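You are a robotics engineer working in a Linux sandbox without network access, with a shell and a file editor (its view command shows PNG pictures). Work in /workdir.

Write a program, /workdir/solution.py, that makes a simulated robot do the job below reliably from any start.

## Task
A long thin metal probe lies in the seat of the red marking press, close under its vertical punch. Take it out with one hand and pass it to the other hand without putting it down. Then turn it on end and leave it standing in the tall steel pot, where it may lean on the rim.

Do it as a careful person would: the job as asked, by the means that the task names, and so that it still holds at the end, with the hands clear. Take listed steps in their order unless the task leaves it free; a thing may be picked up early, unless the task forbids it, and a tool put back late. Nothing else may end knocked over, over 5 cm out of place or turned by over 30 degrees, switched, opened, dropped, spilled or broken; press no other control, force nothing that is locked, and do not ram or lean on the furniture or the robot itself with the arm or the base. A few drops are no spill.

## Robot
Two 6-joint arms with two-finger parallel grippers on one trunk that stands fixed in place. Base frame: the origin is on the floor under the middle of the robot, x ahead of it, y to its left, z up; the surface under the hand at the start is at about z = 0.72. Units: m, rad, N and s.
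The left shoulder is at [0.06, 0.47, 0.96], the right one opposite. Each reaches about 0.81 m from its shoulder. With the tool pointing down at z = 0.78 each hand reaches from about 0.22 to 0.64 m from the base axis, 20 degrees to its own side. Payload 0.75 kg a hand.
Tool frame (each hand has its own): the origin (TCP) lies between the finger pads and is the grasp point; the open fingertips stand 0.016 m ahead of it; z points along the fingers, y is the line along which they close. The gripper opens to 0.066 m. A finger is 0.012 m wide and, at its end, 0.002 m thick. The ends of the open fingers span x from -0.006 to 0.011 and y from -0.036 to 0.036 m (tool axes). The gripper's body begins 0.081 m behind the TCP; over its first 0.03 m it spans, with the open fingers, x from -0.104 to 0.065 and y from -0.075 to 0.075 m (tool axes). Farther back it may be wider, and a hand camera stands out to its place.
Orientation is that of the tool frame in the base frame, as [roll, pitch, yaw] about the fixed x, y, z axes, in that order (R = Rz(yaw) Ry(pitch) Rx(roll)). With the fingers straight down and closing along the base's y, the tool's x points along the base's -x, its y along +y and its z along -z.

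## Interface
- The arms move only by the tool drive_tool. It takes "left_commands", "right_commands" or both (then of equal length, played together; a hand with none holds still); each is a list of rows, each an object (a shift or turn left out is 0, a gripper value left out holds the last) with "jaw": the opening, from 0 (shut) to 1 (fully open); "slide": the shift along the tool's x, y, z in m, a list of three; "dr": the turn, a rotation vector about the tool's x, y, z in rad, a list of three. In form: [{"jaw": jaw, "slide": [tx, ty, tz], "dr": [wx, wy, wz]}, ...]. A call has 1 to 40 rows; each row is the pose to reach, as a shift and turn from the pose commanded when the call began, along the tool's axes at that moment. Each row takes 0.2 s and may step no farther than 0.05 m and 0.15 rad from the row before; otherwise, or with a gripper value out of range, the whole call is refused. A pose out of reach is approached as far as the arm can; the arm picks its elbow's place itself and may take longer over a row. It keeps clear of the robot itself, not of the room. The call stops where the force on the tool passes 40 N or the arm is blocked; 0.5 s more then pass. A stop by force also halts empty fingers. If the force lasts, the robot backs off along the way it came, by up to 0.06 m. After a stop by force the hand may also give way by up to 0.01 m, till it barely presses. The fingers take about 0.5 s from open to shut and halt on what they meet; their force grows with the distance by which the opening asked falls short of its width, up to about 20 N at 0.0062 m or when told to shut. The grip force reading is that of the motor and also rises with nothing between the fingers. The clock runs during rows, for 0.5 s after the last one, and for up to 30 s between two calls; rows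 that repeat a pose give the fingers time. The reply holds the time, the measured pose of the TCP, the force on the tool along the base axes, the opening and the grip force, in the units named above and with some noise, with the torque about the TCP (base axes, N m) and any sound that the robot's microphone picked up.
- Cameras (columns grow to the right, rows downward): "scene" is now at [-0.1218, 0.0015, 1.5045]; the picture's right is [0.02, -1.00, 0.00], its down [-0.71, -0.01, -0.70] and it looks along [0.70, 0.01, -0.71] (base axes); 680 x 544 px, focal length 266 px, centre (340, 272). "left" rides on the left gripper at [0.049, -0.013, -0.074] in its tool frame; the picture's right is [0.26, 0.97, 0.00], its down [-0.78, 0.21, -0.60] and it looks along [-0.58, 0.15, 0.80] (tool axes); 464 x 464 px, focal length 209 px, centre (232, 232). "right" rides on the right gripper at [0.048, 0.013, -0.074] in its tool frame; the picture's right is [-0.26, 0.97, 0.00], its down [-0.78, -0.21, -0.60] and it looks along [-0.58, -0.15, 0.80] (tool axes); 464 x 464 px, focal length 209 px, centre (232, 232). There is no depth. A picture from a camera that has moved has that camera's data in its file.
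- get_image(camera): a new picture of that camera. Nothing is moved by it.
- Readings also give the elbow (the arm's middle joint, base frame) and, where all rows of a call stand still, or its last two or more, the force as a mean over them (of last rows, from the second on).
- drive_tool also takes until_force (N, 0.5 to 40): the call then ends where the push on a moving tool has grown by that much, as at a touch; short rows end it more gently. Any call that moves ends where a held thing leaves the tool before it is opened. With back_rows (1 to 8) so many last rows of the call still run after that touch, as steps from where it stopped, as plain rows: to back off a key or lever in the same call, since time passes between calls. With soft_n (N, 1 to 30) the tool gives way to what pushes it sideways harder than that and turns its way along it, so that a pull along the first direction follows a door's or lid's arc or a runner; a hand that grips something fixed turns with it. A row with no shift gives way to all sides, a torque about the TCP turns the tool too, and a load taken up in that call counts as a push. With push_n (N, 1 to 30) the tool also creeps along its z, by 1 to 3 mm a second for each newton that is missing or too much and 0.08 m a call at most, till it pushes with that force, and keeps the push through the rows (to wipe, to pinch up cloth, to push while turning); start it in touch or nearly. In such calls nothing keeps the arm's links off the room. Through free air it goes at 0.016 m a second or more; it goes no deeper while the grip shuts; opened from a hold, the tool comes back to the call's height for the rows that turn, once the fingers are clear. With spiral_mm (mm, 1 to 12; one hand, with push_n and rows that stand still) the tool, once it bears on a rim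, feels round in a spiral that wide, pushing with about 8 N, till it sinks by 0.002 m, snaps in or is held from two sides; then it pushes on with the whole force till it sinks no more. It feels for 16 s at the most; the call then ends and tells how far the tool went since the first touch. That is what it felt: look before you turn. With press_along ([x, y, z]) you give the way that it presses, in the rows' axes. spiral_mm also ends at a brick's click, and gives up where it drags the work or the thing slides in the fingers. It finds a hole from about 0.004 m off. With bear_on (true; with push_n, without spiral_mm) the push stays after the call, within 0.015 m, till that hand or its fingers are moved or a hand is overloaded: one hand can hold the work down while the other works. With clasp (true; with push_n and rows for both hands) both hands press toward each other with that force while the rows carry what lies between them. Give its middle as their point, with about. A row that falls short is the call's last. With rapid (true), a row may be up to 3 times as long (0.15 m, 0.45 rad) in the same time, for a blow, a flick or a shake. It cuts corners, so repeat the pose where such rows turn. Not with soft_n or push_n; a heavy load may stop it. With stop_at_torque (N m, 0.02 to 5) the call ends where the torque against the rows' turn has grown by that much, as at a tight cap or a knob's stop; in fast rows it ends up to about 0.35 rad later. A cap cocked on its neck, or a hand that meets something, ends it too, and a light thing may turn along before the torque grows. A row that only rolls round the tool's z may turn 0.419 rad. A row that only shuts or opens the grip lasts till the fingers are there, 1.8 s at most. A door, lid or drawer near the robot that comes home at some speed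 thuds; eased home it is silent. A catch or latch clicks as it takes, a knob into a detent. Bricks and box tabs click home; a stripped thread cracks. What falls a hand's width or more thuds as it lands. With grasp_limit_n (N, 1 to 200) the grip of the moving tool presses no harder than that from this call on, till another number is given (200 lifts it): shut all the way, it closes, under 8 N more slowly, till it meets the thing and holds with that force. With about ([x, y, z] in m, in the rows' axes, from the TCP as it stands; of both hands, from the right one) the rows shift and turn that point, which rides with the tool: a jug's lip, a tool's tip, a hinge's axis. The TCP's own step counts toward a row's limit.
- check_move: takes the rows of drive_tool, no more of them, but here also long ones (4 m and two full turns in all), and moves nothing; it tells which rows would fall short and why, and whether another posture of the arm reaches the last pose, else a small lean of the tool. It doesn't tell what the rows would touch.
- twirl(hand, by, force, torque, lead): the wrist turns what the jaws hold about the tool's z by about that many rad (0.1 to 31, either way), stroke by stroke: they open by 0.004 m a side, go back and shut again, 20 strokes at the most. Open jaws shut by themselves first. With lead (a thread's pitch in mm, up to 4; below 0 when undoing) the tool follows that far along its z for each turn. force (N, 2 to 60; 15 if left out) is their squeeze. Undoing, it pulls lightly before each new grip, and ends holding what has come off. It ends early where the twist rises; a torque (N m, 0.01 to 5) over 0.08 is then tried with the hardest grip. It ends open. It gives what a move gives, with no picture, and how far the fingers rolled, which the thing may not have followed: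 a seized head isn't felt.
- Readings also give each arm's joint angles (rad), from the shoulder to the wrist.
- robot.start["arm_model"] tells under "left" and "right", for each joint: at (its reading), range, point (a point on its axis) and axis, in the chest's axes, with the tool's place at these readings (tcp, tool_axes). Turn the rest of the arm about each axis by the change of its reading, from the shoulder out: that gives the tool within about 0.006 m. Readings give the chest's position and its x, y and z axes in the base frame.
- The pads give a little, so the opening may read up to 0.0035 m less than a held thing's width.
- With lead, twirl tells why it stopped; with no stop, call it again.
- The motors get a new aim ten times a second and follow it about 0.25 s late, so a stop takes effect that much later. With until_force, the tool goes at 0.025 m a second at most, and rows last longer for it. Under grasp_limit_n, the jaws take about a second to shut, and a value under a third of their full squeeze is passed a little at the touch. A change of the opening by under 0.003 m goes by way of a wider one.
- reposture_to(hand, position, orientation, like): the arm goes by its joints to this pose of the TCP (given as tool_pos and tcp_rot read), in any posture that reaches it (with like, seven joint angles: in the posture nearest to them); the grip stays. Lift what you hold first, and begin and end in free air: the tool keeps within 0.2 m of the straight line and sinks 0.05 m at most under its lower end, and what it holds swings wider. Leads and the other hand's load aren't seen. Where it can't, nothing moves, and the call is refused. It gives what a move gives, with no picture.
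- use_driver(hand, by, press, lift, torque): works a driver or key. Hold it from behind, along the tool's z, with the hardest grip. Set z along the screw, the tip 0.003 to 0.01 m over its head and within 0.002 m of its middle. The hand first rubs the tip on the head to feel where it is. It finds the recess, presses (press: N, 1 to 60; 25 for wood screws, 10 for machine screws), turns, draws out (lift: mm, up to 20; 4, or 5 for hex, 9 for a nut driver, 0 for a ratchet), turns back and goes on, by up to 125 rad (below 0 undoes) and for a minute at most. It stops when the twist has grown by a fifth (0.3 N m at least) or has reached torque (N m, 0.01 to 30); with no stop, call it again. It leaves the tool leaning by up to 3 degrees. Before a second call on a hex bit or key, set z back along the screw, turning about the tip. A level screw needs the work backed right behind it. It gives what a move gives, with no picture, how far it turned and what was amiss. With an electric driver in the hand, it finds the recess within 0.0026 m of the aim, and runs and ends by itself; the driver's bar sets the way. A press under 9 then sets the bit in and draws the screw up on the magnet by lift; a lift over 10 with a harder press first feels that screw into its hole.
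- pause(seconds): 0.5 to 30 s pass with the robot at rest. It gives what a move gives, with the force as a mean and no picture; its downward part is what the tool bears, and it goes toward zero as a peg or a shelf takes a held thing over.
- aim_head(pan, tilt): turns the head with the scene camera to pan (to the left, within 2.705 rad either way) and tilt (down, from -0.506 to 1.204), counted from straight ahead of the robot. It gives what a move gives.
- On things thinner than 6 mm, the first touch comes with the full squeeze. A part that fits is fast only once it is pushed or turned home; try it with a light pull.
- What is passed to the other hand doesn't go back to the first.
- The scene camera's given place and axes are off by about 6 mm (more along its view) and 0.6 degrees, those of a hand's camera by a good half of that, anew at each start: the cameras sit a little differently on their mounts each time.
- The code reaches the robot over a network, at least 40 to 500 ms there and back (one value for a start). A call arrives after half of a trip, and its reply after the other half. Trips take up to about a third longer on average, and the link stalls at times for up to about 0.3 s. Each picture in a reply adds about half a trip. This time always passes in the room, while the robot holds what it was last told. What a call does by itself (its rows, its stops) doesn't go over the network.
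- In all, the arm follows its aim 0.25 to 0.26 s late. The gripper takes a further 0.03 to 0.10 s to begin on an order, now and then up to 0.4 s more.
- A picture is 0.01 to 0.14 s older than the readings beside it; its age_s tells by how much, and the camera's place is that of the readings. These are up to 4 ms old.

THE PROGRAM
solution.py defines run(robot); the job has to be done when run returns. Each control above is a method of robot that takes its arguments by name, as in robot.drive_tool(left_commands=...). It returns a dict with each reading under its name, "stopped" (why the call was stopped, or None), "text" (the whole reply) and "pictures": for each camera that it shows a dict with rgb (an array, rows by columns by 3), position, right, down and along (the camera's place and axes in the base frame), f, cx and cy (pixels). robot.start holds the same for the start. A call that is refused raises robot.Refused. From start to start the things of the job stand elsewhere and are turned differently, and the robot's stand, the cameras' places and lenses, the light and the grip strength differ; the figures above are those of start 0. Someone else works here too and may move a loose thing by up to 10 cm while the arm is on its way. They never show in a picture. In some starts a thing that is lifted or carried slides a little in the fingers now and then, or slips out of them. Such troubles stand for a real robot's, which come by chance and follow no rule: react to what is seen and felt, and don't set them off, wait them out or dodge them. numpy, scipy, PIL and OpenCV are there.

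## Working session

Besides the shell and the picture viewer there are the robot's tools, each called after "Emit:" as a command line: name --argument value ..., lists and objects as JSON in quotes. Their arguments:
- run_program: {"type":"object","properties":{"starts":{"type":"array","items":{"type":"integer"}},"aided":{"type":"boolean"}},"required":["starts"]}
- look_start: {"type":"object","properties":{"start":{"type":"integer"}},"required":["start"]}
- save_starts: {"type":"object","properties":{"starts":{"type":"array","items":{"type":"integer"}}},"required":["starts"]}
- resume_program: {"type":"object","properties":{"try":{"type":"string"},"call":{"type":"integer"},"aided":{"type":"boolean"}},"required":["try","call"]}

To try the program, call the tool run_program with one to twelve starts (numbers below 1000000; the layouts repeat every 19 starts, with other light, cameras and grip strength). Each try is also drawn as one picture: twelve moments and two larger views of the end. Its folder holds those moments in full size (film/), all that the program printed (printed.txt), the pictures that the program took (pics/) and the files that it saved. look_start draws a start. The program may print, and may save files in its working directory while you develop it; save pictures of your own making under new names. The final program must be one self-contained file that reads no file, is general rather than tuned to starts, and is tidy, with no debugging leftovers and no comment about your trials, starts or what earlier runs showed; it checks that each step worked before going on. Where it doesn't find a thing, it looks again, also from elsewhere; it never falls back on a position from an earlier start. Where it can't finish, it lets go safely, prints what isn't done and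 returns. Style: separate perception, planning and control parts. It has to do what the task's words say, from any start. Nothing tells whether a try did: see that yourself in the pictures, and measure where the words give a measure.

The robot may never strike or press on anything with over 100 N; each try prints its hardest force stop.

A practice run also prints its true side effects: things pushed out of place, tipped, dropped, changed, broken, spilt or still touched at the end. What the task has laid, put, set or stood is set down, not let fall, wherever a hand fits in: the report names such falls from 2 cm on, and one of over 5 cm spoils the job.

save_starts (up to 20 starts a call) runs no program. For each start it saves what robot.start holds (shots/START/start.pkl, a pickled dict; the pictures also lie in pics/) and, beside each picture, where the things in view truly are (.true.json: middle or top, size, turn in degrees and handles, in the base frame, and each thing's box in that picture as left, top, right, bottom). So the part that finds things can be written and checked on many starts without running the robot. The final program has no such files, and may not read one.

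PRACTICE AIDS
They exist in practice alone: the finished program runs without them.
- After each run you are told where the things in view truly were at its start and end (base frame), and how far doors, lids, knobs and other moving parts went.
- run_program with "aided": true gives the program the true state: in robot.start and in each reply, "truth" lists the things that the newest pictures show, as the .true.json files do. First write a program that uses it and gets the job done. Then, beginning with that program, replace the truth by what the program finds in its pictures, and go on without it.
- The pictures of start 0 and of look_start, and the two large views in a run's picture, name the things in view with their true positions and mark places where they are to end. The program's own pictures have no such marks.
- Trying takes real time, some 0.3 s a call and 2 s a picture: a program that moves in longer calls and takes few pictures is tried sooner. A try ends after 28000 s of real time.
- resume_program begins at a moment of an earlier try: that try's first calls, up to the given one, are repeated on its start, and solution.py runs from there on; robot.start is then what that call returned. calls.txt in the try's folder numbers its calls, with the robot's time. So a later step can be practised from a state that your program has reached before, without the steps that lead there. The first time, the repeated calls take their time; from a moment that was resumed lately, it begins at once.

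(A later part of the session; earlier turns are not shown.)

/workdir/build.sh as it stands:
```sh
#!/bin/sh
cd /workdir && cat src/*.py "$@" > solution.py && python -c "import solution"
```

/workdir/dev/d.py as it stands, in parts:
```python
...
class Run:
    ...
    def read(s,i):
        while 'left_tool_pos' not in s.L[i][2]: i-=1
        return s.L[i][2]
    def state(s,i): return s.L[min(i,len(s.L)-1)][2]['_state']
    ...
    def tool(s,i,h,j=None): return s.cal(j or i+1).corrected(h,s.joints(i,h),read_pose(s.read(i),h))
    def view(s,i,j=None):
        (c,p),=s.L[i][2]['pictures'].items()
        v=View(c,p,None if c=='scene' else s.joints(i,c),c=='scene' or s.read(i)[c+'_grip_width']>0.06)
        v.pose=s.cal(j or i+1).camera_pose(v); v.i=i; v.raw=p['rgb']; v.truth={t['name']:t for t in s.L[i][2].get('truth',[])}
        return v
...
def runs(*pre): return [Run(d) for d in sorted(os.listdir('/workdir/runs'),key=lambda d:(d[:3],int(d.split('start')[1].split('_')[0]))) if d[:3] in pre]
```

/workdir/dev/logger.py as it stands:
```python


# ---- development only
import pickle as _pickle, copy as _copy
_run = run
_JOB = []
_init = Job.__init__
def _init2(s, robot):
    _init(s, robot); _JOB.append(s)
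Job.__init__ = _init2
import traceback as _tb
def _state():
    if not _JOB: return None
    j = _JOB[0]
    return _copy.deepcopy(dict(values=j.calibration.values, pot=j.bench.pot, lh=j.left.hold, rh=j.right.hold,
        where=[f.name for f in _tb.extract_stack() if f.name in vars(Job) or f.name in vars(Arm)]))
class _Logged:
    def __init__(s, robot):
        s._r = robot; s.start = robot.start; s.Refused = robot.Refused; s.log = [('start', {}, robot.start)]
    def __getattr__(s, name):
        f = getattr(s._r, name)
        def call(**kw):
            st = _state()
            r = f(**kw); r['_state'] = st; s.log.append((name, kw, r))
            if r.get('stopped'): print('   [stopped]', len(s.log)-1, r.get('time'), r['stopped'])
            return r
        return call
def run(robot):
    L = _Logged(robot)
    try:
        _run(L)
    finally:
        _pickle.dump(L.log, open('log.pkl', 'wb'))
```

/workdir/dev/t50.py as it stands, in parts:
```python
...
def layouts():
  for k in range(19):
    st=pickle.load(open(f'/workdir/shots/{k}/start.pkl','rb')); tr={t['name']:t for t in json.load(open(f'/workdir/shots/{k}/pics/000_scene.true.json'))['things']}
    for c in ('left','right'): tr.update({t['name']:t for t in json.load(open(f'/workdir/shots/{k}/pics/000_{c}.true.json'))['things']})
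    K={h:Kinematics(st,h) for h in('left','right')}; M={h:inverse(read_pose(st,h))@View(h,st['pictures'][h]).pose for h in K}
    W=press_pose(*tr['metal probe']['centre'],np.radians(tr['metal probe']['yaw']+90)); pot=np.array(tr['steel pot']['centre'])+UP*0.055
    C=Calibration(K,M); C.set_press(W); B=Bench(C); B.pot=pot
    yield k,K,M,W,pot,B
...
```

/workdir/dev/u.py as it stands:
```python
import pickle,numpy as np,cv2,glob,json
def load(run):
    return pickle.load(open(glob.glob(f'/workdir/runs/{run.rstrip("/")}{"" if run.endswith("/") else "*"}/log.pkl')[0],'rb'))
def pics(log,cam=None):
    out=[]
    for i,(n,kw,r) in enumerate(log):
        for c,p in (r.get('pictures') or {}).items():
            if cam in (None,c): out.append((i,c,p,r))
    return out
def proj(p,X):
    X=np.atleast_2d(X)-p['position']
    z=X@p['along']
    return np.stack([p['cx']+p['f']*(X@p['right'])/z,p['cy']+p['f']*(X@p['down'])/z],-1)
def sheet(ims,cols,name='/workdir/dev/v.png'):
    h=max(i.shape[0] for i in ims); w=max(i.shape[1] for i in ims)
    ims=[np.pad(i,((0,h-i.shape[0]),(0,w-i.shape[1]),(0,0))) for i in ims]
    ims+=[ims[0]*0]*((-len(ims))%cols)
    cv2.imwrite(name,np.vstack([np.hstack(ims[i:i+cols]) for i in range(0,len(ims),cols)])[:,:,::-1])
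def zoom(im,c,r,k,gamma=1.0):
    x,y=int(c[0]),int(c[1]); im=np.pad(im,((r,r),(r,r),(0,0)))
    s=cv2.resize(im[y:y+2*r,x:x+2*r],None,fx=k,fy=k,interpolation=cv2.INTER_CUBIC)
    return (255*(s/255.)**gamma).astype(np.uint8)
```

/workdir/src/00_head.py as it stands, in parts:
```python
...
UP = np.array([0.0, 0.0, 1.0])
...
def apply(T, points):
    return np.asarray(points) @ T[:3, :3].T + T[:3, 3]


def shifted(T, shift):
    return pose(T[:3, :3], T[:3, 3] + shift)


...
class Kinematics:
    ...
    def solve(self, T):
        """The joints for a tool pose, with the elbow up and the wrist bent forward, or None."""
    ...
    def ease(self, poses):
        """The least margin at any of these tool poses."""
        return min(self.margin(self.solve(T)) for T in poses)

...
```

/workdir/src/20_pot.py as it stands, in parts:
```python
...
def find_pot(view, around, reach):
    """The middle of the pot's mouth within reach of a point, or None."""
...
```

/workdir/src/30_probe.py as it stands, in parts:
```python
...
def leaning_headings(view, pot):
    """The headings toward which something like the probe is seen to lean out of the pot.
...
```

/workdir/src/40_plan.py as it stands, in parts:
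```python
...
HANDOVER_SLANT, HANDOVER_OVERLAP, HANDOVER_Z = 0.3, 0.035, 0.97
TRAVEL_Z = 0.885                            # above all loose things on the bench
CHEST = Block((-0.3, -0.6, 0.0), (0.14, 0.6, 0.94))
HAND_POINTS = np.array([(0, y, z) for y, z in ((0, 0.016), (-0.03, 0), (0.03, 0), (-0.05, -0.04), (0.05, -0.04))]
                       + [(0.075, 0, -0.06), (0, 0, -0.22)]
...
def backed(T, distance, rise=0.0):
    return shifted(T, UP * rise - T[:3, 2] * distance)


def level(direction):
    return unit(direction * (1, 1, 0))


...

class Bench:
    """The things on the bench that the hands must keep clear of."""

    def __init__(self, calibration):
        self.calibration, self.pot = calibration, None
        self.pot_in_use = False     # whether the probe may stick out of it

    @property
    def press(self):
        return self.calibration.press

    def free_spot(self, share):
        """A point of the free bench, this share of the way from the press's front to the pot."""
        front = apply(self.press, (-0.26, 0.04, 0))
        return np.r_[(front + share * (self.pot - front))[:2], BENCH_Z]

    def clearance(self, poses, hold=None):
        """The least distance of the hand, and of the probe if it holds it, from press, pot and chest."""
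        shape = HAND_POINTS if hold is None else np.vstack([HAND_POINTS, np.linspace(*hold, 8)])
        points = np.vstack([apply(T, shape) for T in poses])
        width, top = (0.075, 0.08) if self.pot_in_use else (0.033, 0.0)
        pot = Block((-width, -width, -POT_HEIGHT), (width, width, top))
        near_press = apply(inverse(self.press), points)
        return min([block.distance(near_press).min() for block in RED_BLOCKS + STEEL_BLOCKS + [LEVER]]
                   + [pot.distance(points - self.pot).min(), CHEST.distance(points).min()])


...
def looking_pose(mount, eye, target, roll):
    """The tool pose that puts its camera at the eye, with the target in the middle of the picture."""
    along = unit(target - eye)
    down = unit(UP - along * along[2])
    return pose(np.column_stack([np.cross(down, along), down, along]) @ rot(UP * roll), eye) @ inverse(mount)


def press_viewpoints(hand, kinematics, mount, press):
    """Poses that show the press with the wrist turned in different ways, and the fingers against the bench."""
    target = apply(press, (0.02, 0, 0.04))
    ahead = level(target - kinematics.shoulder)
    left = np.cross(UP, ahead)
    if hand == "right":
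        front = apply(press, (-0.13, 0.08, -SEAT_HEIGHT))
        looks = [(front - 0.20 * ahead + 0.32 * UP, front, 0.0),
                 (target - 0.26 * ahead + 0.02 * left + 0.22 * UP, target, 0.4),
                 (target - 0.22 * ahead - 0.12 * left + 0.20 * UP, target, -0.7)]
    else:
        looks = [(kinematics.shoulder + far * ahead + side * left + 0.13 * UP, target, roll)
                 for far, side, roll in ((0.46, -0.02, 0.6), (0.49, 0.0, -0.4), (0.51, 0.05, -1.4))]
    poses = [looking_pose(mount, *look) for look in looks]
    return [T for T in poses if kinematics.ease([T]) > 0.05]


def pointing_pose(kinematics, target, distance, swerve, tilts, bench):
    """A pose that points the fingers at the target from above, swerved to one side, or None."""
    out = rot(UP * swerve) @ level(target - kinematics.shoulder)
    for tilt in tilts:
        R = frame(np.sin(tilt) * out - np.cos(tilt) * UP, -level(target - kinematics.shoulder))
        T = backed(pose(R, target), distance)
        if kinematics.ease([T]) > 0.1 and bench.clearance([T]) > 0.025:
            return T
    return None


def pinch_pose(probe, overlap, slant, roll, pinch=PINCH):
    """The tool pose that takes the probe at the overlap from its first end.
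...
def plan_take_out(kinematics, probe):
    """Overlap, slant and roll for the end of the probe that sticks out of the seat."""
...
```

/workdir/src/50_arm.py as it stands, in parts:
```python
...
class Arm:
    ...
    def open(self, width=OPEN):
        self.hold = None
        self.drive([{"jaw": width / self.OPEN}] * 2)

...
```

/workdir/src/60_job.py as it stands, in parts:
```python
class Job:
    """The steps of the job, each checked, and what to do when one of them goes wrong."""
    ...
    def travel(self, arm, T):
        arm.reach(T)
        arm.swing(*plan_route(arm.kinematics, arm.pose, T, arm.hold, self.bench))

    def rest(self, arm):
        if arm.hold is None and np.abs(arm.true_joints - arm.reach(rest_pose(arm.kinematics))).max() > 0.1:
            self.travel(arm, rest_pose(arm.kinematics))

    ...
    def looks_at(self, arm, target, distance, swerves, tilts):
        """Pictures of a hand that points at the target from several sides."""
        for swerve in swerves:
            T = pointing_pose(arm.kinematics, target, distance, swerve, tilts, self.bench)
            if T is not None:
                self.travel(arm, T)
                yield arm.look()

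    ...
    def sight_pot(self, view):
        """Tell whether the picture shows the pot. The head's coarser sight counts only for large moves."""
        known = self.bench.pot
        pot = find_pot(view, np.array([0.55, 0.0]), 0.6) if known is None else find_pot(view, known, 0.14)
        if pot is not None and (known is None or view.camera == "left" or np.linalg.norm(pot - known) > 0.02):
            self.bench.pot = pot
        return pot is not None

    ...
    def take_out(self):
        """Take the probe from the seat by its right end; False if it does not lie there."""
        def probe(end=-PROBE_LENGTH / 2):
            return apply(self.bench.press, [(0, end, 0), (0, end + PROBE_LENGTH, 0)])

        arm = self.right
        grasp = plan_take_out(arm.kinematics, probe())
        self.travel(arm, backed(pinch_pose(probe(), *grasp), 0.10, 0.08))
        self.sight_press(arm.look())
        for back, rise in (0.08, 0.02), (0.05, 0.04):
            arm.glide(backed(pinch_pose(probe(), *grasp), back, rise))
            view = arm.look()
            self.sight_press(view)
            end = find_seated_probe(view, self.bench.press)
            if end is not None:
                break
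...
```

```bash
cd /workdir && python - <<'E'
import re
p='src/40_plan.py'; s=open(p).read()
s=s.replace('''TRAVEL_Z = 0.885                            # above all loose things on the bench
''','''TRAVEL_Z = 0.885                            # above all loose things on the bench
BENT_ELBOW = 1.0                            # a straighter arm takes its own friction for a push
''')
s=s.replace('''class Bench:
''','''def is_bent(kinematics, T):
    q = kinematics.solve(T)
    return q is not None and q[2] >= BENT_ELBOW


def unstretched(kinematics, T):
    """The pose drawn toward the shoulder, by 0.1 m at most, until the elbow is well bent."""
    nearer = [shifted(T, level(kinematics.shoulder - T[:3, 3]) * way) for way in np.linspace(0, 0.1, 21)]
    return next((T for T in nearer if is_bent(kinematics, T)), nearer[-1])


class Bench:
''')
s=s.replace("poses = [looking_pose(mount, *look) for look in looks]","poses = [unstretched(kinematics, looking_pose(mount, *look)) for look in looks]")
s=s.replace("if kinematics.ease([T]) > 0.1 and bench.clearance([T]) > 0.025:","if is_bent(kinematics, T) and kinematics.ease([T]) > 0.1 and bench.clearance([T]) > 0.025:")
open(p,'w').write(s)
p='src/60_job.py'; s=open(p).read()
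s=s.replace("self.travel(arm, backed(pinch_pose(probe(), *grasp), 0.10, 0.08))","self.travel(arm, unstretched(arm.kinematics, backed(pinch_pose(probe(), *grasp), 0.10, 0.08)))")
open(p,'w').write(s)
E
cd dev && cat > t51.py <<'E'
from t50 import *
for k,K,M,W,pot,B in layouts():
    e=lambda h,T:'  - ' if T is None or K[h].solve(T) is None else f'{K[h].solve(T)[2]:.2f}'
    out=[pot[:2].round(2)]
    for h in 'left','right': out+=[e(h,T) for T in press_viewpoints(h,K[h],M[h],W)]+['|']
    pr=apply(W,[[0,-.0995,0],[0,.0995,0]]); g=plan_take_out(K['right'],pr); T=pinch_pose(pr,*g); A=backed(T,.1,.08); U=unstretched(K['right'],A)
    out+=[(U-A)[:3,3].round(3),'|']; B.pot_in_use=True
    for sw,tl in (-1.2,.4),(0,.4),(1.2,.4),(0,0),(np.pi,.3),(-.9,.8),(.9,.8):
        T=pointing_pose(K['left'],pot+UP*.02,.17,sw,(tl,tl+.2,tl+.4),B)
        out.append('None' if T is None else f'{np.arccos(-T[2,2]):.1f}/{e("left",T)}')
    print(k,*out)
E
python t51.py
```

```text
0 [0.48 0.1 ] 1.23 1.02 1.11 | 1.50 1.67 1.75 | [0. 0. 0.] | 0.6/1.03 0.4/1.55 0.6/1.03 0.2/1.10 None 0.8/1.58 0.8/1.58
1 [0.37 0.3 ] 1.31 1.11 1.21 | 1.94 1.91 1.99 | [-0.02   0.002  0.   ] | 0.4/1.88 0.4/2.26 0.4/1.88 0.0/1.72 0.3/1.26 0.8/2.24 None
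2 [0.42 0.14] 1.27 1.04 1.17 | 1.45 1.55 1.63 | [0. 0. 0.] | 0.4/1.33 0.4/1.83 0.4/1.33 0.0/1.03 None 0.8/1.84 0.8/1.84
3 [0.71 0.22] 1.26 1.04 1.16 | 1.03 1.63 1.71 | [0. 0. 0.] | None 0.6/1.24 None None None 1.2/1.03 1.2/1.03
4 [0.34 0.17] 1.33 1.12 1.22 | 2.15 2.11 2.19 | [-0.019  0.005  0.   ] | 0.4/1.68 0.4/2.10 0.4/1.68 0.0/1.48 None 0.8/2.09 None
5 [0.41 0.3 ] 1.32 1.11 1.21 | 1.94 1.91 1.99 | [-0.02   0.002  0.   ] | 0.4/1.78 0.4/2.17 0.4/1.78 0.0/1.59 0.3/1.06 0.8/2.16 0.8/2.16
6 [0.7  0.21] 1.26 1.03 1.16 | 1.03 1.63 1.71 | [0. 0. 0.] | None 0.6/1.30 None None None 1.0/1.00 1.0/1.00
7 [0.32 0.2 ] 1.30 1.09 1.20 | 2.09 2.09 2.17 | [-0.015  0.002  0.   ] | 0.4/1.82 0.4/2.21 0.4/1.82 0.0/1.64 0.3/1.14 0.8/2.19 None
8 [0.48 0.22] 1.27 1.05 1.17 | 1.45 1.55 1.63 | [0. 0. 0.] | 0.4/1.30 0.4/1.81 0.4/1.30 0.2/1.45 None 0.8/1.82 0.8/1.82
9 [0.38 0.17] 1.32 1.11 1.21 | 1.68 1.68 1.75 | [0. 0. 0.] | 0.4/1.58 0.4/2.02 0.4/1.58 0.0/1.36 None 0.8/2.02 None
10 [0.48 0.29] 1.22 1.00 1.10 | 1.50 1.67 1.75 | [0. 0. 0.] | 0.4/1.49 0.4/1.95 0.4/1.49 0.0/1.24 None 0.8/1.95 0.8/1.95
11 [0.44 0.12] 1.32 1.11 1.21 | 1.68 1.67 1.75 | [0. 0. 0.] | 0.4/1.18 0.4/1.73 0.4/1.18 0.2/1.34 None 0.8/1.74 0.8/1.74
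12 [0.37 0.07] 1.28 1.05 1.17 | 2.02 2.06 2.14 | [0. 0. 0.] | 0.4/1.22 0.4/1.76 0.4/1.22 0.2/1.39 None 0.8/1.77 None
13 [0.43 0.2 ] 1.26 1.04 1.16 | 1.45 1.55 1.63 | [0. 0. 0.] | 0.4/1.48 0.4/1.95 0.4/1.48 0.0/1.24 None 0.8/1.95 0.8/1.95
14 [0.42 0.1 ] 1.26 1.04 1.16 | 1.45 1.55 1.63 | [0. 0. 0.] | 0.4/1.17 0.4/1.72 0.4/1.17 0.2/1.33 None 0.8/1.74 0.8/1.74
15 [0.33 0.16] 1.22 1.01 1.10 | 1.50 1.67 1.75 | [0. 0. 0.] | 0.4/1.68 0.4/2.09 0.4/1.68 0.0/1.47 None 0.8/2.09 None
16 [0.43 0.13] 1.31 1.10 1.20 | 1.68 1.68 1.76 | [0. 0. 0.] | 0.4/1.24 0.4/1.77 0.4/1.24 0.2/1.40 None 0.8/1.78 0.8/1.78
17 [0.38 0.16] 1.26 1.04 1.16 | 1.45 1.55 1.63 | [0. 0. 0.] | 0.4/1.53 0.4/1.98 0.4/1.53 0.0/1.30 None 0.8/1.98 None
18 [0.38 0.22] 1.22 1.01 1.11 | 1.50 1.67 1.75 | [0. 0. 0.] | 0.4/1.71 0.4/2.12 0.4/1.71 0.0/1.51 None 0.8/2.11 None
```

```bash
cd /workdir && cat > dev/views.py <<'E'


# ---- development only: many views of the pot, empty and filled
_VIEWS = [(-1.2,.4),(-.6,.4),(0,.3),(.6,.4),(1.2,.4),(0,0),(-.9,.8),(.9,.8)]
def _all_views(job, tag):
    job.bench.pot_in_use = True
    job.rest(job.right)
    for k, (sw, tl) in enumerate(_VIEWS):
        for v in job.looks_at(job.left, job.bench.pot + UP * 0.02, 0.17, [sw], (tl, tl + .2, tl + .4)):
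            job.link.robot.log[-1][2]['_tag'] = (tag, k)
            job.sight_pot(v)
_survey = Job.survey
def _survey2(job):
    _survey(job); _all_views(job, 'empty'); job.rest(job.left); job.bench.pot_in_use = False
def _check2(job):
    _all_views(job, 'full'); job.stands = True; return True
Job.survey, Job.check_standing = _survey2, _check2
E
./build.sh dev/logger.py dev/views.py
```

```text
(no output)
```

Emit:
run_program --starts '[29,22,25,20,27,23,19,31]' --aided true

```text
start 29: the program ran to its end; ended at 199 s after 101 calls; force stops 0; side effects: none; picture: runs/015_start29/film.png
truly, at the start (base frame, m): metal probe middle [0.63, -0.185, 0.762], turned -90.0 degrees; steel pot middle [0.48, 0.292, 0.775], turned 143.0 degrees; press lever middle [0.634, -0.219, 1.01], turned to -0.0 degrees (shut 0.0, open 85.0); press ram middle [0.63, -0.185, 0.892], slid to -0.0 (shut 0.0, open 0.038); lid middle [0.665, 0.245, 0.863], turned -90.0 degrees; right bench drawer middle [0.332, 0.012, 0.603], slid to 0.0 (shut 0.0, open 0.34)
truly, at the end (base frame, m): metal probe middle [0.479, 0.311, 0.815], turned -89.0 degrees; steel pot middle [0.48, 0.292, 0.775], turned 142.0 degrees; spanner middle [0.335, 0.675, 0.725], turned -90.0 degrees; chip brush middle [0.483, 0.51, 0.727], turned -84.0 degrees; oilstone middle [0.56, 0.55, 0.731], turned -95.0 degrees; steel cup middle [0.285, 0.875, 0.745], turned -90.0 degrees
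truly, parts that move: press lever turns from 0 (shut) to 85 (open) degrees: -0 at the start, -0 to -0 on the way, -0 at the end; press ram slides from 0 (shut) to 38 (open) mm: -0 at the start, -0 to -0 on the way, -0 at the end; right bench drawer slides from 0 (shut) to 340 (open) mm: 0 at the start, 0 to 0 on the way, 0 at the end; spindle speed dial turns from 0 (shut) to 120 (open) degrees: 60 at the start, 60 to 60 on the way, 60 at the end; emergency stop slides from 0 (shut) to 8 (open) mm: 0 at the start, 0 to 0 on the way, 0 at the end; probe feed button slides from 0 (shut) to 4 (open) mm: -0 at the start, -0 to -0 on the way, -0 at the end; clamp valve turns from 0 (shut) to 60 (open) degrees: 0 at the start, 0 to 0 on the way, 0 at the end; spindle stop button slides from 0 (shut) to 4 (open) mm: -0 at the start, -0 to -0 on the way, -0 at the end
Done: the probe stands in the pot.

start 22: the program ran to its end; ended at 194 s after 89 calls; force stops 0; side effects: none; picture: runs/015_start22/film.png
truly, at the start (base frame, m): metal probe middle [0.668, -0.223, 0.762], turned -135.0 degrees; steel pot middle [0.709, 0.216, 0.775], turned -74.0 degrees
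truly, at the end (base frame, m): metal probe middle [0.69, 0.223, 0.816], turned -12.0 degrees; steel pot middle [0.709, 0.216, 0.775], turned -74.0 degrees
truly, parts that move: press lever turns from 0 (shut) to 85 (open) degrees: -0 at the start, -0 to -0 on the way, -0 at the end; press ram slides from 0 (shut) to 38 (open) mm: -0 at the start, -0 to -0 on the way, -0 at the end; air supply valve turns from 0 (shut) to 90 (open) degrees: 90 at the start, 90 to 90 on the way, 90 at the end; pressure knob turns from 0 (shut) to 180 (open) degrees: 90 at the start, 90 to 90 on the way, 90 at the end; right bench drawer slides from 0 (shut) to 340 (open) mm: 0 at the start, 0 to 0 on the way, 0 at the end; left bench drawer slides from 0 (shut) to 340 (open) mm: 0 at the start, 0 to 0 on the way, 0 at the end; clamp valve turns from 0 (shut) to 60 (open) degrees: 0 at the start, 0 to 0 on the way, 0 at the end; probe feed button slides from 0 (shut) to 4 (open) mm: -0 at the start, -0 to -0 on the way, -0 at the end
Done: the probe stands in the pot.

start 25: the program ran to its end; ended at 198 s after 88 calls; force stops 0; side effects: none; picture: runs/015_start25/film.png
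truly, at the start (base frame, m): metal probe middle [0.668, -0.223, 0.762], turned -135.0 degrees; steel pot middle [0.697, 0.214, 0.775], turned -34.0 degrees
truly, at the end (base frame, m): metal probe middle [0.677, 0.217, 0.815], turned -12.0 degrees; steel pot middle [0.697, 0.214, 0.775], turned -34.0 degrees
truly, parts that move: press lever turns from 0 (shut) to 85 (open) degrees: -0 at the start, -0 to -0 on the way, -0 at the end; press ram slides from 0 (shut) to 38 (open) mm: -0 at the start, -0 to -0 on the way, -0 at the end; air supply valve turns from 0 (shut) to 90 (open) degrees: 90 at the start, 90 to 90 on the way, 90 at the end; pressure knob turns from 0 (shut) to 180 (open) degrees: 90 at the start, 90 to 90 on the way, 90 at the end; right bench drawer slides from 0 (shut) to 340 (open) mm: 0 at the start, 0 to 0 on the way, 0 at the end; left bench drawer slides from 0 (shut) to 340 (open) mm: 0 at the start, 0 to 0 on the way, 0 at the end; clamp valve turns from 0 (shut) to 60 (open) degrees: 0 at the start, 0 to 0 on the way, 0 at the end; probe feed button slides from 0 (shut) to 4 (open) mm: -0 at the start, -0 to -0 on the way, -0 at the end
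Done: the probe stands in the pot.

start 20: the program ran to its end; ended at 193 s after 88 calls; force stops 0; side effects: none; picture: runs/015_start20/film.png
truly, at the start (base frame, m): metal probe middle [0.63, -0.385, 0.762], turned -90.0 degrees; steel pot middle [0.37, 0.3, 0.775], turned -80.0 degrees; lid middle [0.665, 0.094, 0.863], turned -90.0 degrees; chip brush middle [0.483, 0.31, 0.727], turned -84.0 degrees; oil bottle middle [0.665, 0.094, 0.794], turned -90.0 degrees; collet middle [0.65, 0.164, 0.738], turned -90.0 degrees; oilstone middle [0.56, 0.35, 0.731], turned -95.0 degrees; left bench drawer middle [0.332, 0.277, 0.603], slid to 0.0 (shut 0.0, open 0.34); collet middle [0.65, 0.271, 0.741], turned -90.0 degrees
truly, at the end (base frame, m): metal probe middle [0.353, 0.291, 0.816], turned 32.0 degrees; steel pot middle [0.37, 0.3, 0.775], turned -80.0 degrees; steel cup middle [0.285, 0.675, 0.745], turned -90.0 degrees; spanner middle [0.335, 0.475, 0.725], turned -90.0 degrees; press lever middle [0.634, -0.419, 1.01], turned to -0.0 degrees (shut 0.0, open 85.0); press ram middle [0.63, -0.385, 0.892], slid to -0.0 (shut 0.0, open 0.038); probe rest middle [0.595, 0.62, 0.736], turned -90.0 degrees
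truly, parts that move: left bench drawer slides from 0 (shut) to 340 (open) mm: 0 at the start, 0 to 0 on the way, 0 at the end; press lever turns from 0 (shut) to 85 (open) degrees: -0 at the start, -0 to -0 on the way, -0 at the end; press ram slides from 0 (shut) to 38 (open) mm: -0 at the start, -0 to -0 on the way, -0 at the end; spindle start button slides from 0 (shut) to 4 (open) mm: -0 at the start, -0 to -0 on the way, -0 at the end; spindle stop button slides from 0 (shut) to 4 (open) mm: -0 at the start, -0 to -0 on the way, -0 at the end; emergency stop slides from 0 (shut) to 8 (open) mm: 0 at the start, 0 to 0 on the way, 0 at the end; spindle speed dial turns from 0 (shut) to 120 (open) degrees: 60 at the start, 60 to 60 on the way, 60 at the end; probe feed button slides from 0 (shut) to 4 (open) mm: -0 at the start, -0 to -0 on the way, -0 at the end
Done: the probe stands in the pot.

start 27: the program ran to its end; ended at 182 s after 95 calls; force stops 0; side effects: none; picture: runs/015_start27/film.png
truly, at the start (base frame, m): metal probe middle [0.68, -0.235, 0.762], turned -90.0 degrees; steel pot middle [0.483, 0.215, 0.775], turned 57.0 degrees
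truly, at the end (base frame, m): metal probe middle [0.485, 0.234, 0.816], turned -91.0 degrees; steel pot middle [0.483, 0.215, 0.775], turned 57.0 degrees; spanner middle [0.385, 0.625, 0.725], turned -90.0 degrees; steel cup middle [0.335, 0.825, 0.745], turned -90.0 degrees; chip brush middle [0.533, 0.46, 0.727], turned -84.0 degrees
truly, parts that move: emergency stop slides from 0 (shut) to 8 (open) mm: 0 at the start, 0 to 0 on the way, 0 at the end; spindle speed dial turns from 0 (shut) to 120 (open) degrees: 60 at the start, 60 to 60 on the way, 60 at the end; probe feed button slides from 0 (shut) to 4 (open) mm: -0 at the start, -0 to -0 on the way, -0 at the end; press ram slides from 0 (shut) to 38 (open) mm: -0 at the start, -0 to -0 on the way, -0 at the end; press lever turns from 0 (shut) to 85 (open) degrees: -0 at the start, -0 to -0 on the way, -0 at the end; right bench drawer slides from 0 (shut) to 340 (open) mm: 0 at the start, 0 to 0 on the way, 0 at the end; clamp valve turns from 0 (shut) to 60 (open) degrees: 0 at the start, 0 to 0 on the way, 0 at the end; air supply valve turns from 0 (shut) to 90 (open) degrees: 90 at the start, 90 to 90 on the way, 90 at the end
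Done: the probe stands in the pot.

start 23: the program ran to its end; ended at 191 s after 91 calls; force stops 0; side effects: none; picture: runs/015_start23/film.png
truly, at the start (base frame, m): metal probe middle [0.58, -0.435, 0.762], turned -90.0 degrees; steel pot middle [0.34, 0.171, 0.775], turned 31.0 degrees; lid middle [0.615, 0.04, 0.863], turned -90.0 degrees; press lever middle [0.584, -0.469, 1.01], turned to -0.0 degrees (shut 0.0, open 85.0); oil bottle middle [0.615, 0.04, 0.794], turned -90.0 degrees; chip brush middle [0.433, 0.26, 0.727], turned -84.0 degrees; press ram middle [0.58, -0.435, 0.892], slid to -0.0 (shut 0.0, open 0.038); collet middle [0.6, 0.11, 0.738], turned -90.0 degrees; collet middle [0.6, 0.217, 0.741], turned -90.0 degrees; emergency stop middle [0.725, 0.035, 0.824], slid to 0.0 (shut 0.0, open 0.008); oilstone middle [0.51, 0.3, 0.731], turned -95.0 degrees; collet rack middle [0.6, 0.235, 0.731], turned -90.0 degrees; spindle stop button middle [0.72, 0.095, 0.804], slid to -0.0 (shut 0.0, open 0.004); collet middle [0.6, 0.253, 0.741], turned -90.0 degrees; spindle speed dial middle [0.722, -0.04, 0.807], turned to 60.0 degrees (shut 0.0, open 120.0); spindle start button middle [0.72, 0.145, 0.804], slid to -0.0 (shut 0.0, open 0.004)
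truly, at the end (base frame, m): metal probe middle [0.345, 0.19, 0.816], turned -106.0 degrees; steel pot middle [0.34, 0.171, 0.775], turned 31.0 degrees; press lever middle [0.584, -0.469, 1.01], turned to -0.0 degrees (shut 0.0, open 85.0); steel cup middle [0.235, 0.625, 0.745], turned -90.0 degrees; press ram middle [0.58, -0.435, 0.892], slid to -0.0 (shut 0.0, open 0.038); spanner middle [0.285, 0.425, 0.725], turned -90.0 degrees; probe rest middle [0.545, 0.57, 0.736], turned -90.0 degrees
truly, parts that move: press lever turns from 0 (shut) to 85 (open) degrees: -0 at the start, -0 to -0 on the way, -0 at the end; press ram slides from 0 (shut) to 38 (open) mm: -0 at the start, -0 to -0 on the way, -0 at the end; emergency stop slides from 0 (shut) to 8 (open) mm: 0 at the start, 0 to 0 on the way, 0 at the end; spindle stop button slides from 0 (shut) to 4 (open) mm: -0 at the start, -0 to -0 on the way, -0 at the end; spindle speed dial turns from 0 (shut) to 120 (open) degrees: 60 at the start, 60 to 60 on the way, 60 at the end; spindle start button slides from 0 (shut) to 4 (open) mm: -0 at the start, -0 to -0 on the way, -0 at the end; probe feed button slides from 0 (shut) to 4 (open) mm: -0 at the start, -0 to -0 on the way, -0 at the end; clamp valve turns from 0 (shut) to 60 (open) degrees: 0 at the start, 0 to 0 on the way, 0 at the end
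Done: the probe stands in the pot.

start 19: the program ran to its end; ended at 177 s after 98 calls; force stops 0; side effects: none; picture: runs/015_start19/film.png
truly, at the start (base frame, m): metal probe middle [0.63, -0.185, 0.762], turned -90.0 degrees; steel pot middle [0.477, 0.102, 0.775], turned -72.0 degrees; lid middle [0.665, 0.018, 0.863], turned -90.0 degrees; oil bottle middle [0.665, 0.018, 0.794], turned -90.0 degrees; collet middle [0.65, 0.088, 0.738], turned -90.0 degrees; collet middle [0.65, 0.195, 0.741], turned -90.0 degrees; collet middle [0.65, 0.232, 0.741], turned -90.0 degrees; press ram middle [0.63, -0.185, 0.892], slid to -0.0 (shut 0.0, open 0.038); collet rack middle [0.65, 0.213, 0.731], turned -90.0 degrees; press lever middle [0.634, -0.219, 1.01], turned to -0.0 degrees (shut 0.0, open 85.0); collet middle [0.65, 0.268, 0.741], turned -90.0 degrees
truly, at the end (base frame, m): metal probe middle [0.479, 0.121, 0.815], turned -93.0 degrees; steel pot middle [0.477, 0.102, 0.775], turned -72.0 degrees; spanner middle [0.335, 0.675, 0.725], turned -90.0 degrees; chip brush middle [0.483, 0.51, 0.727], turned -84.0 degrees; oilstone middle [0.56, 0.55, 0.731], turned -95.0 degrees
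truly, parts that move: press ram slides from 0 (shut) to 38 (open) mm: -0 at the start, -0 to -0 on the way, -0 at the end; press lever turns from 0 (shut) to 85 (open) degrees: -0 at the start, -0 to -0 on the way, -0 at the end; left bench drawer slides from 0 (shut) to 340 (open) mm: 0 at the start, 0 to 0 on the way, 0 at the end; spindle speed dial turns from 0 (shut) to 120 (open) degrees: 60 at the start, 60 to 60 on the way, 60 at the end; emergency stop slides from 0 (shut) to 8 (open) mm: 0 at the start, 0 to 0 on the way, 0 at the end; probe feed button slides from 0 (shut) to 4 (open) mm: -0 at the start, -0 to -0 on the way, -0 at the end; clamp valve turns from 0 (shut) to 60 (open) degrees: 0 at the start, 0 to 0 on the way, 0 at the end; spindle stop button slides from 0 (shut) to 4 (open) mm: -0 at the start, -0 to -0 on the way, -0 at the end
Done: the probe stands in the pot.

start 31: the program ran to its end; ended at 169 s after 89 calls; force stops 0; side effects: none; picture: runs/015_start31/film.png
truly, at the start (base frame, m): metal probe middle [0.58, -0.335, 0.762], turned -90.0 degrees; steel pot middle [0.372, 0.07, 0.775], turned 81.0 degrees; press lever middle [0.584, -0.369, 1.01], turned to -0.0 degrees (shut 0.0, open 85.0); press ram middle [0.58, -0.335, 0.892], slid to -0.0 (shut 0.0, open 0.038); lid middle [0.615, 0.013, 0.863], turned -90.0 degrees; oil bottle middle [0.615, 0.013, 0.794], turned -90.0 degrees; collet middle [0.6, 0.083, 0.738], turned -90.0 degrees; collet middle [0.6, 0.19, 0.741], turned -90.0 degrees; collet middle [0.6, 0.227, 0.741], turned -90.0 degrees; collet rack middle [0.6, 0.208, 0.731], turned -90.0 degrees; chip brush middle [0.433, 0.36, 0.727], turned -84.0 degrees; spindle speed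 dial middle [0.722, 0.06, 0.807], turned to 60.0 degrees (shut 0.0, open 120.0); collet middle [0.6, 0.263, 0.741], turned -90.0 degrees; emergency stop middle [0.725, 0.135, 0.824], slid to 0.0 (shut 0.0, open 0.008); probe feed button middle [0.72, -0.015, 0.804], slid to -0.0 (shut 0.0, open 0.004); air supply valve middle [0.78, -0.268, 0.788], turned to 90.0 degrees (shut 0.0, open 90.0)
truly, at the end (base frame, m): metal probe middle [0.377, 0.089, 0.816], turned -105.0 degrees; steel pot middle [0.372, 0.07, 0.775], turned 81.0 degrees; spanner middle [0.285, 0.525, 0.725], turned -90.0 degrees; steel cup middle [0.235, 0.725, 0.745], turned -90.0 degrees; press lever middle [0.584, -0.369, 1.01], turned to -0.0 degrees (shut 0.0, open 85.0); chip brush middle [0.433, 0.36, 0.727], turned -84.0 degrees; oilstone middle [0.51, 0.4, 0.731], turned -95.0 degrees; press ram middle [0.58, -0.335, 0.892], slid to -0.0 (shut 0.0, open 0.038); probe rest middle [0.545, 0.67, 0.736], turned -90.0 degrees
truly, parts that move: press lever turns from 0 (shut) to 85 (open) degrees: -0 at the start, -0 to -0 on the way, -0 at the end; press ram slides from 0 (shut) to 38 (open) mm: -0 at the start, -0 to -0 on the way, -0 at the end; spindle speed dial turns from 0 (shut) to 120 (open) degrees: 60 at the start, 60 to 60 on the way, 60 at the end; emergency stop slides from 0 (shut) to 8 (open) mm: 0 at the start, 0 to 0 on the way, 0 at the end; probe feed button slides from 0 (shut) to 4 (open) mm: -0 at the start, -0 to -0 on the way, -0 at the end; air supply valve turns from 0 (shut) to 90 (open) degrees: 90 at the start, 90 to 90 on the way, 90 at the end; pressure knob turns from 0 (shut) to 180 (open) degrees: 90 at the start, 90 to 90 on the way, 90 at the end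; clamp valve turns from 0 (shut) to 60 (open) degrees: 0 at the start, 0 to 0 on the way, 0 at the end
Done: the probe stands in the pot.
```

```bash
cd /workdir/dev && cat > t52.py <<'E'
from d import *
for R in runs('015'):
    for tag in 'empty','full':
        out=['      ']*8; S={}
        for i,(n,kw,r) in enumerate(R.L):
            if r.get('_tag',[0])[0]==tag:
                k=r['_tag'][1]; v=R.view(i); pot=find_pot(v,R.state(i)['pot'],0.05)
                if pot is None: out[k]='nopot '; continue
                s,c=leaning_headings(v,pot); S[k]=(s,c); out[k]=f'{len(s):2d},{len(c):2d} '
        pairs=[(a,b) for a in S for b in S if a<b]
        ok=[f'{a}{b}' for a,b in pairs if S[a][0]&S[b][0]&(S[a][1]|S[b][1])]
        print(R.name.ljust(12),tag.ljust(6),*out,len(ok),'/',len(pairs),*(ok if tag=='empty' else []))
R=Run('015_start29'); sheet([R.view(i).raw for i,(n,kw,r) in enumerate(R.L) if r.get('_tag',[0])[0]=='full'],4)
E
python t52.py
```

```text
015_start19  empty   2, 0   0, 0   0, 0   2, 0   0, 0  nopot   2, 0   2, 0  0 / 21
015_start19  full    3, 0   2, 2   3, 3   8, 3   2, 2  nopot   5, 0   3, 0  14 / 21
015_start20  empty   0, 0   2, 0   0, 0   1, 0   0, 0  nopot   0, 0         0 / 15
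015_start20  full    3, 3   5, 3   4, 4   3, 2   0, 0  nopot   8, 4         10 / 15
015_start22  empty          1, 0   2, 0   0, 0                 0, 0   0, 0  0 / 10
015_start22  full           7, 0   1, 0   4, 0                 0, 0   8, 7  2 / 10
015_start23  empty   0, 0   0, 0   0, 0   3, 0   0, 0  nopot   1, 0         0 / 15
015_start23  full    1, 0   4, 3   3, 2   2, 1   0, 0  nopot   3, 0         7 / 15
015_start25  empty          1, 0   1, 0   0, 0                nopot   0, 0  0 / 6
015_start25  full           7, 6   3, 0   3, 0                nopot  nopot  2 / 3
015_start27  empty  nopot   0, 0   0, 0   1, 0   1, 0  nopot   0, 0   1, 0  0 / 15
015_start27  full    3, 1   4, 3   3, 3   4, 3   5, 3  nopot   4, 0   5, 2  21 / 21
015_start29  empty  nopot   0, 0   0, 0   3, 0   0, 0  nopot   1, 0   0, 0  0 / 15
015_start29  full    2, 1   4, 4   3, 3   6, 3   2, 2  nopot   5, 0   3, 0  15 / 21
015_start31  empty  nopot   0, 0  nopot   1, 0   0, 0  nopot   1, 0         0 / 6
015_start31  full    2, 0   3, 2   4, 4   5, 4   2, 2  nopot   5, 0         14 / 15
```

View /workdir/dev/v.png

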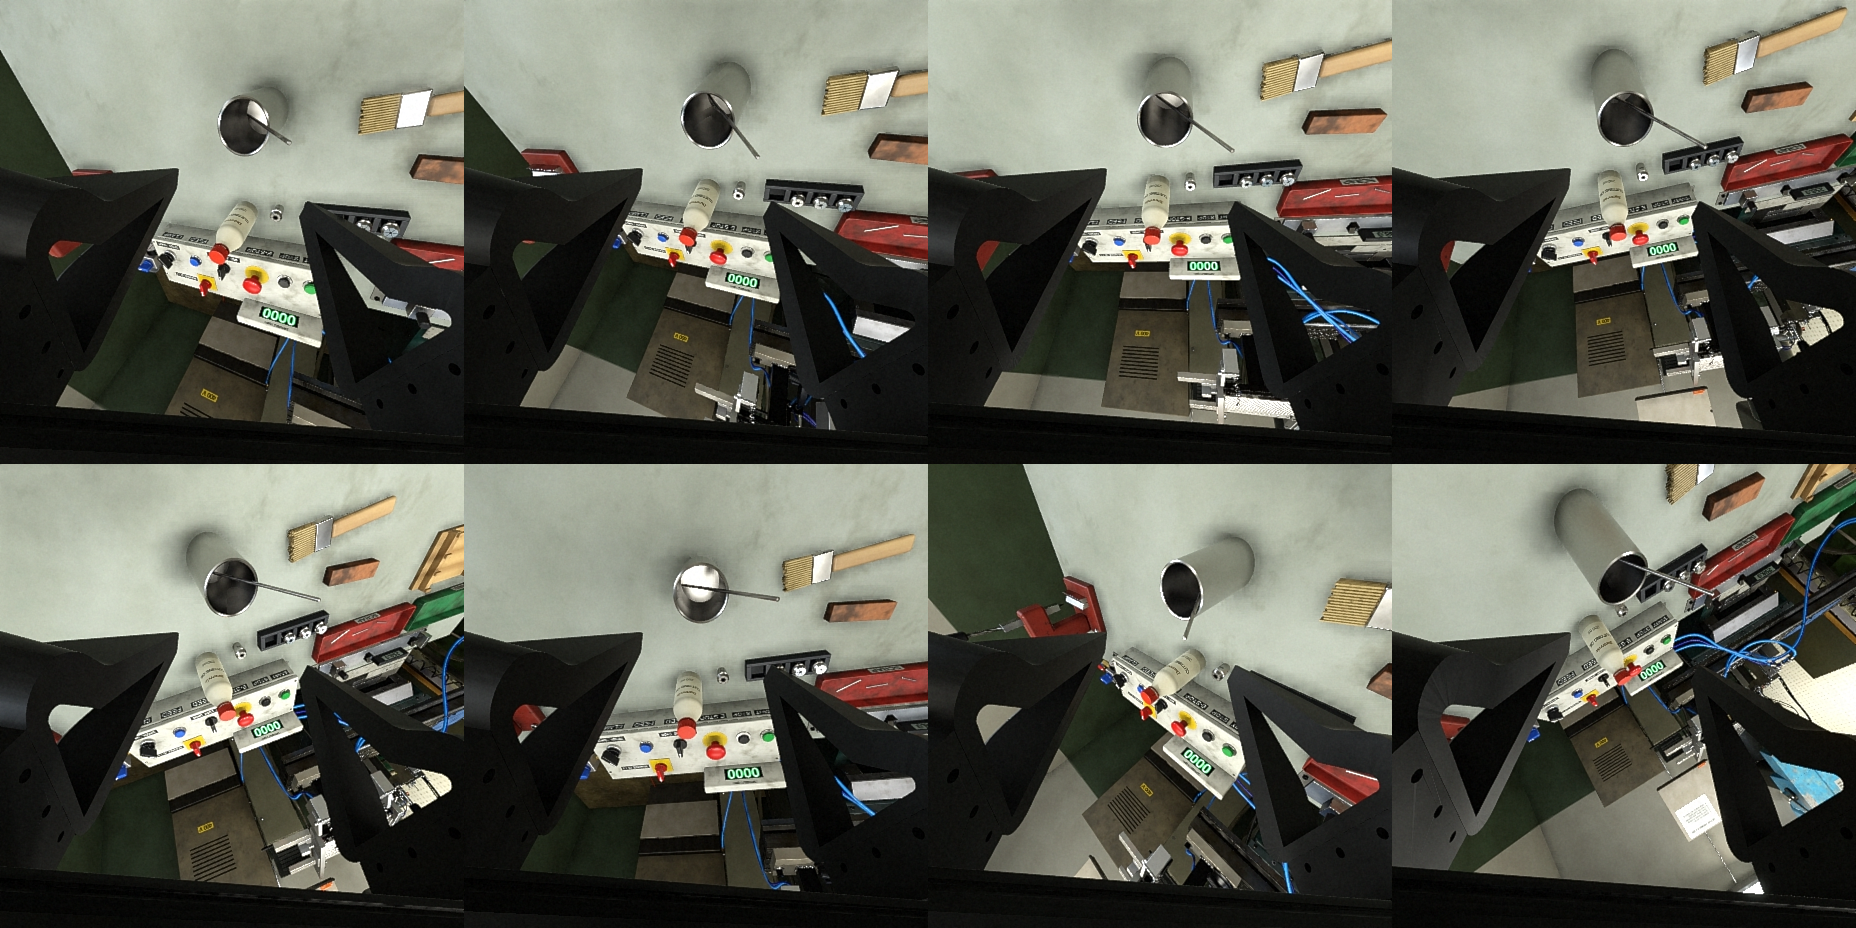

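```bash
cd /workdir/dev && cat > t53.py <<'E'
from d import *
ims=[]
for name in '015_start22','015_start25':
    R=Run(name); x=[R.view(i).raw for i,(n,kw,r) in enumerate(R.L) if r.get('_tag',[0])[0]=='full']; ims+=[a[:300,60:420] for a in x]+[x[0][:300,60:420]*0]*(6-len(x))
    print([(r['_tag'][1],round(float(np.arccos(-R.tool(i,'left')[2,2])),2)) for i,(n,kw,r) in enumerate(R.L) if r.get('_tag',[0])[0]=='full'])
sheet(ims,6)
E
python t53.py
```

```text
[(1, 0.8), (2, 0.71), (3, 0.82), (6, 1.19), (7, 1.2)]
[(1, 0.79), (2, 0.71), (3, 0.82), (6, 1.2), (7, 1.2)]
```

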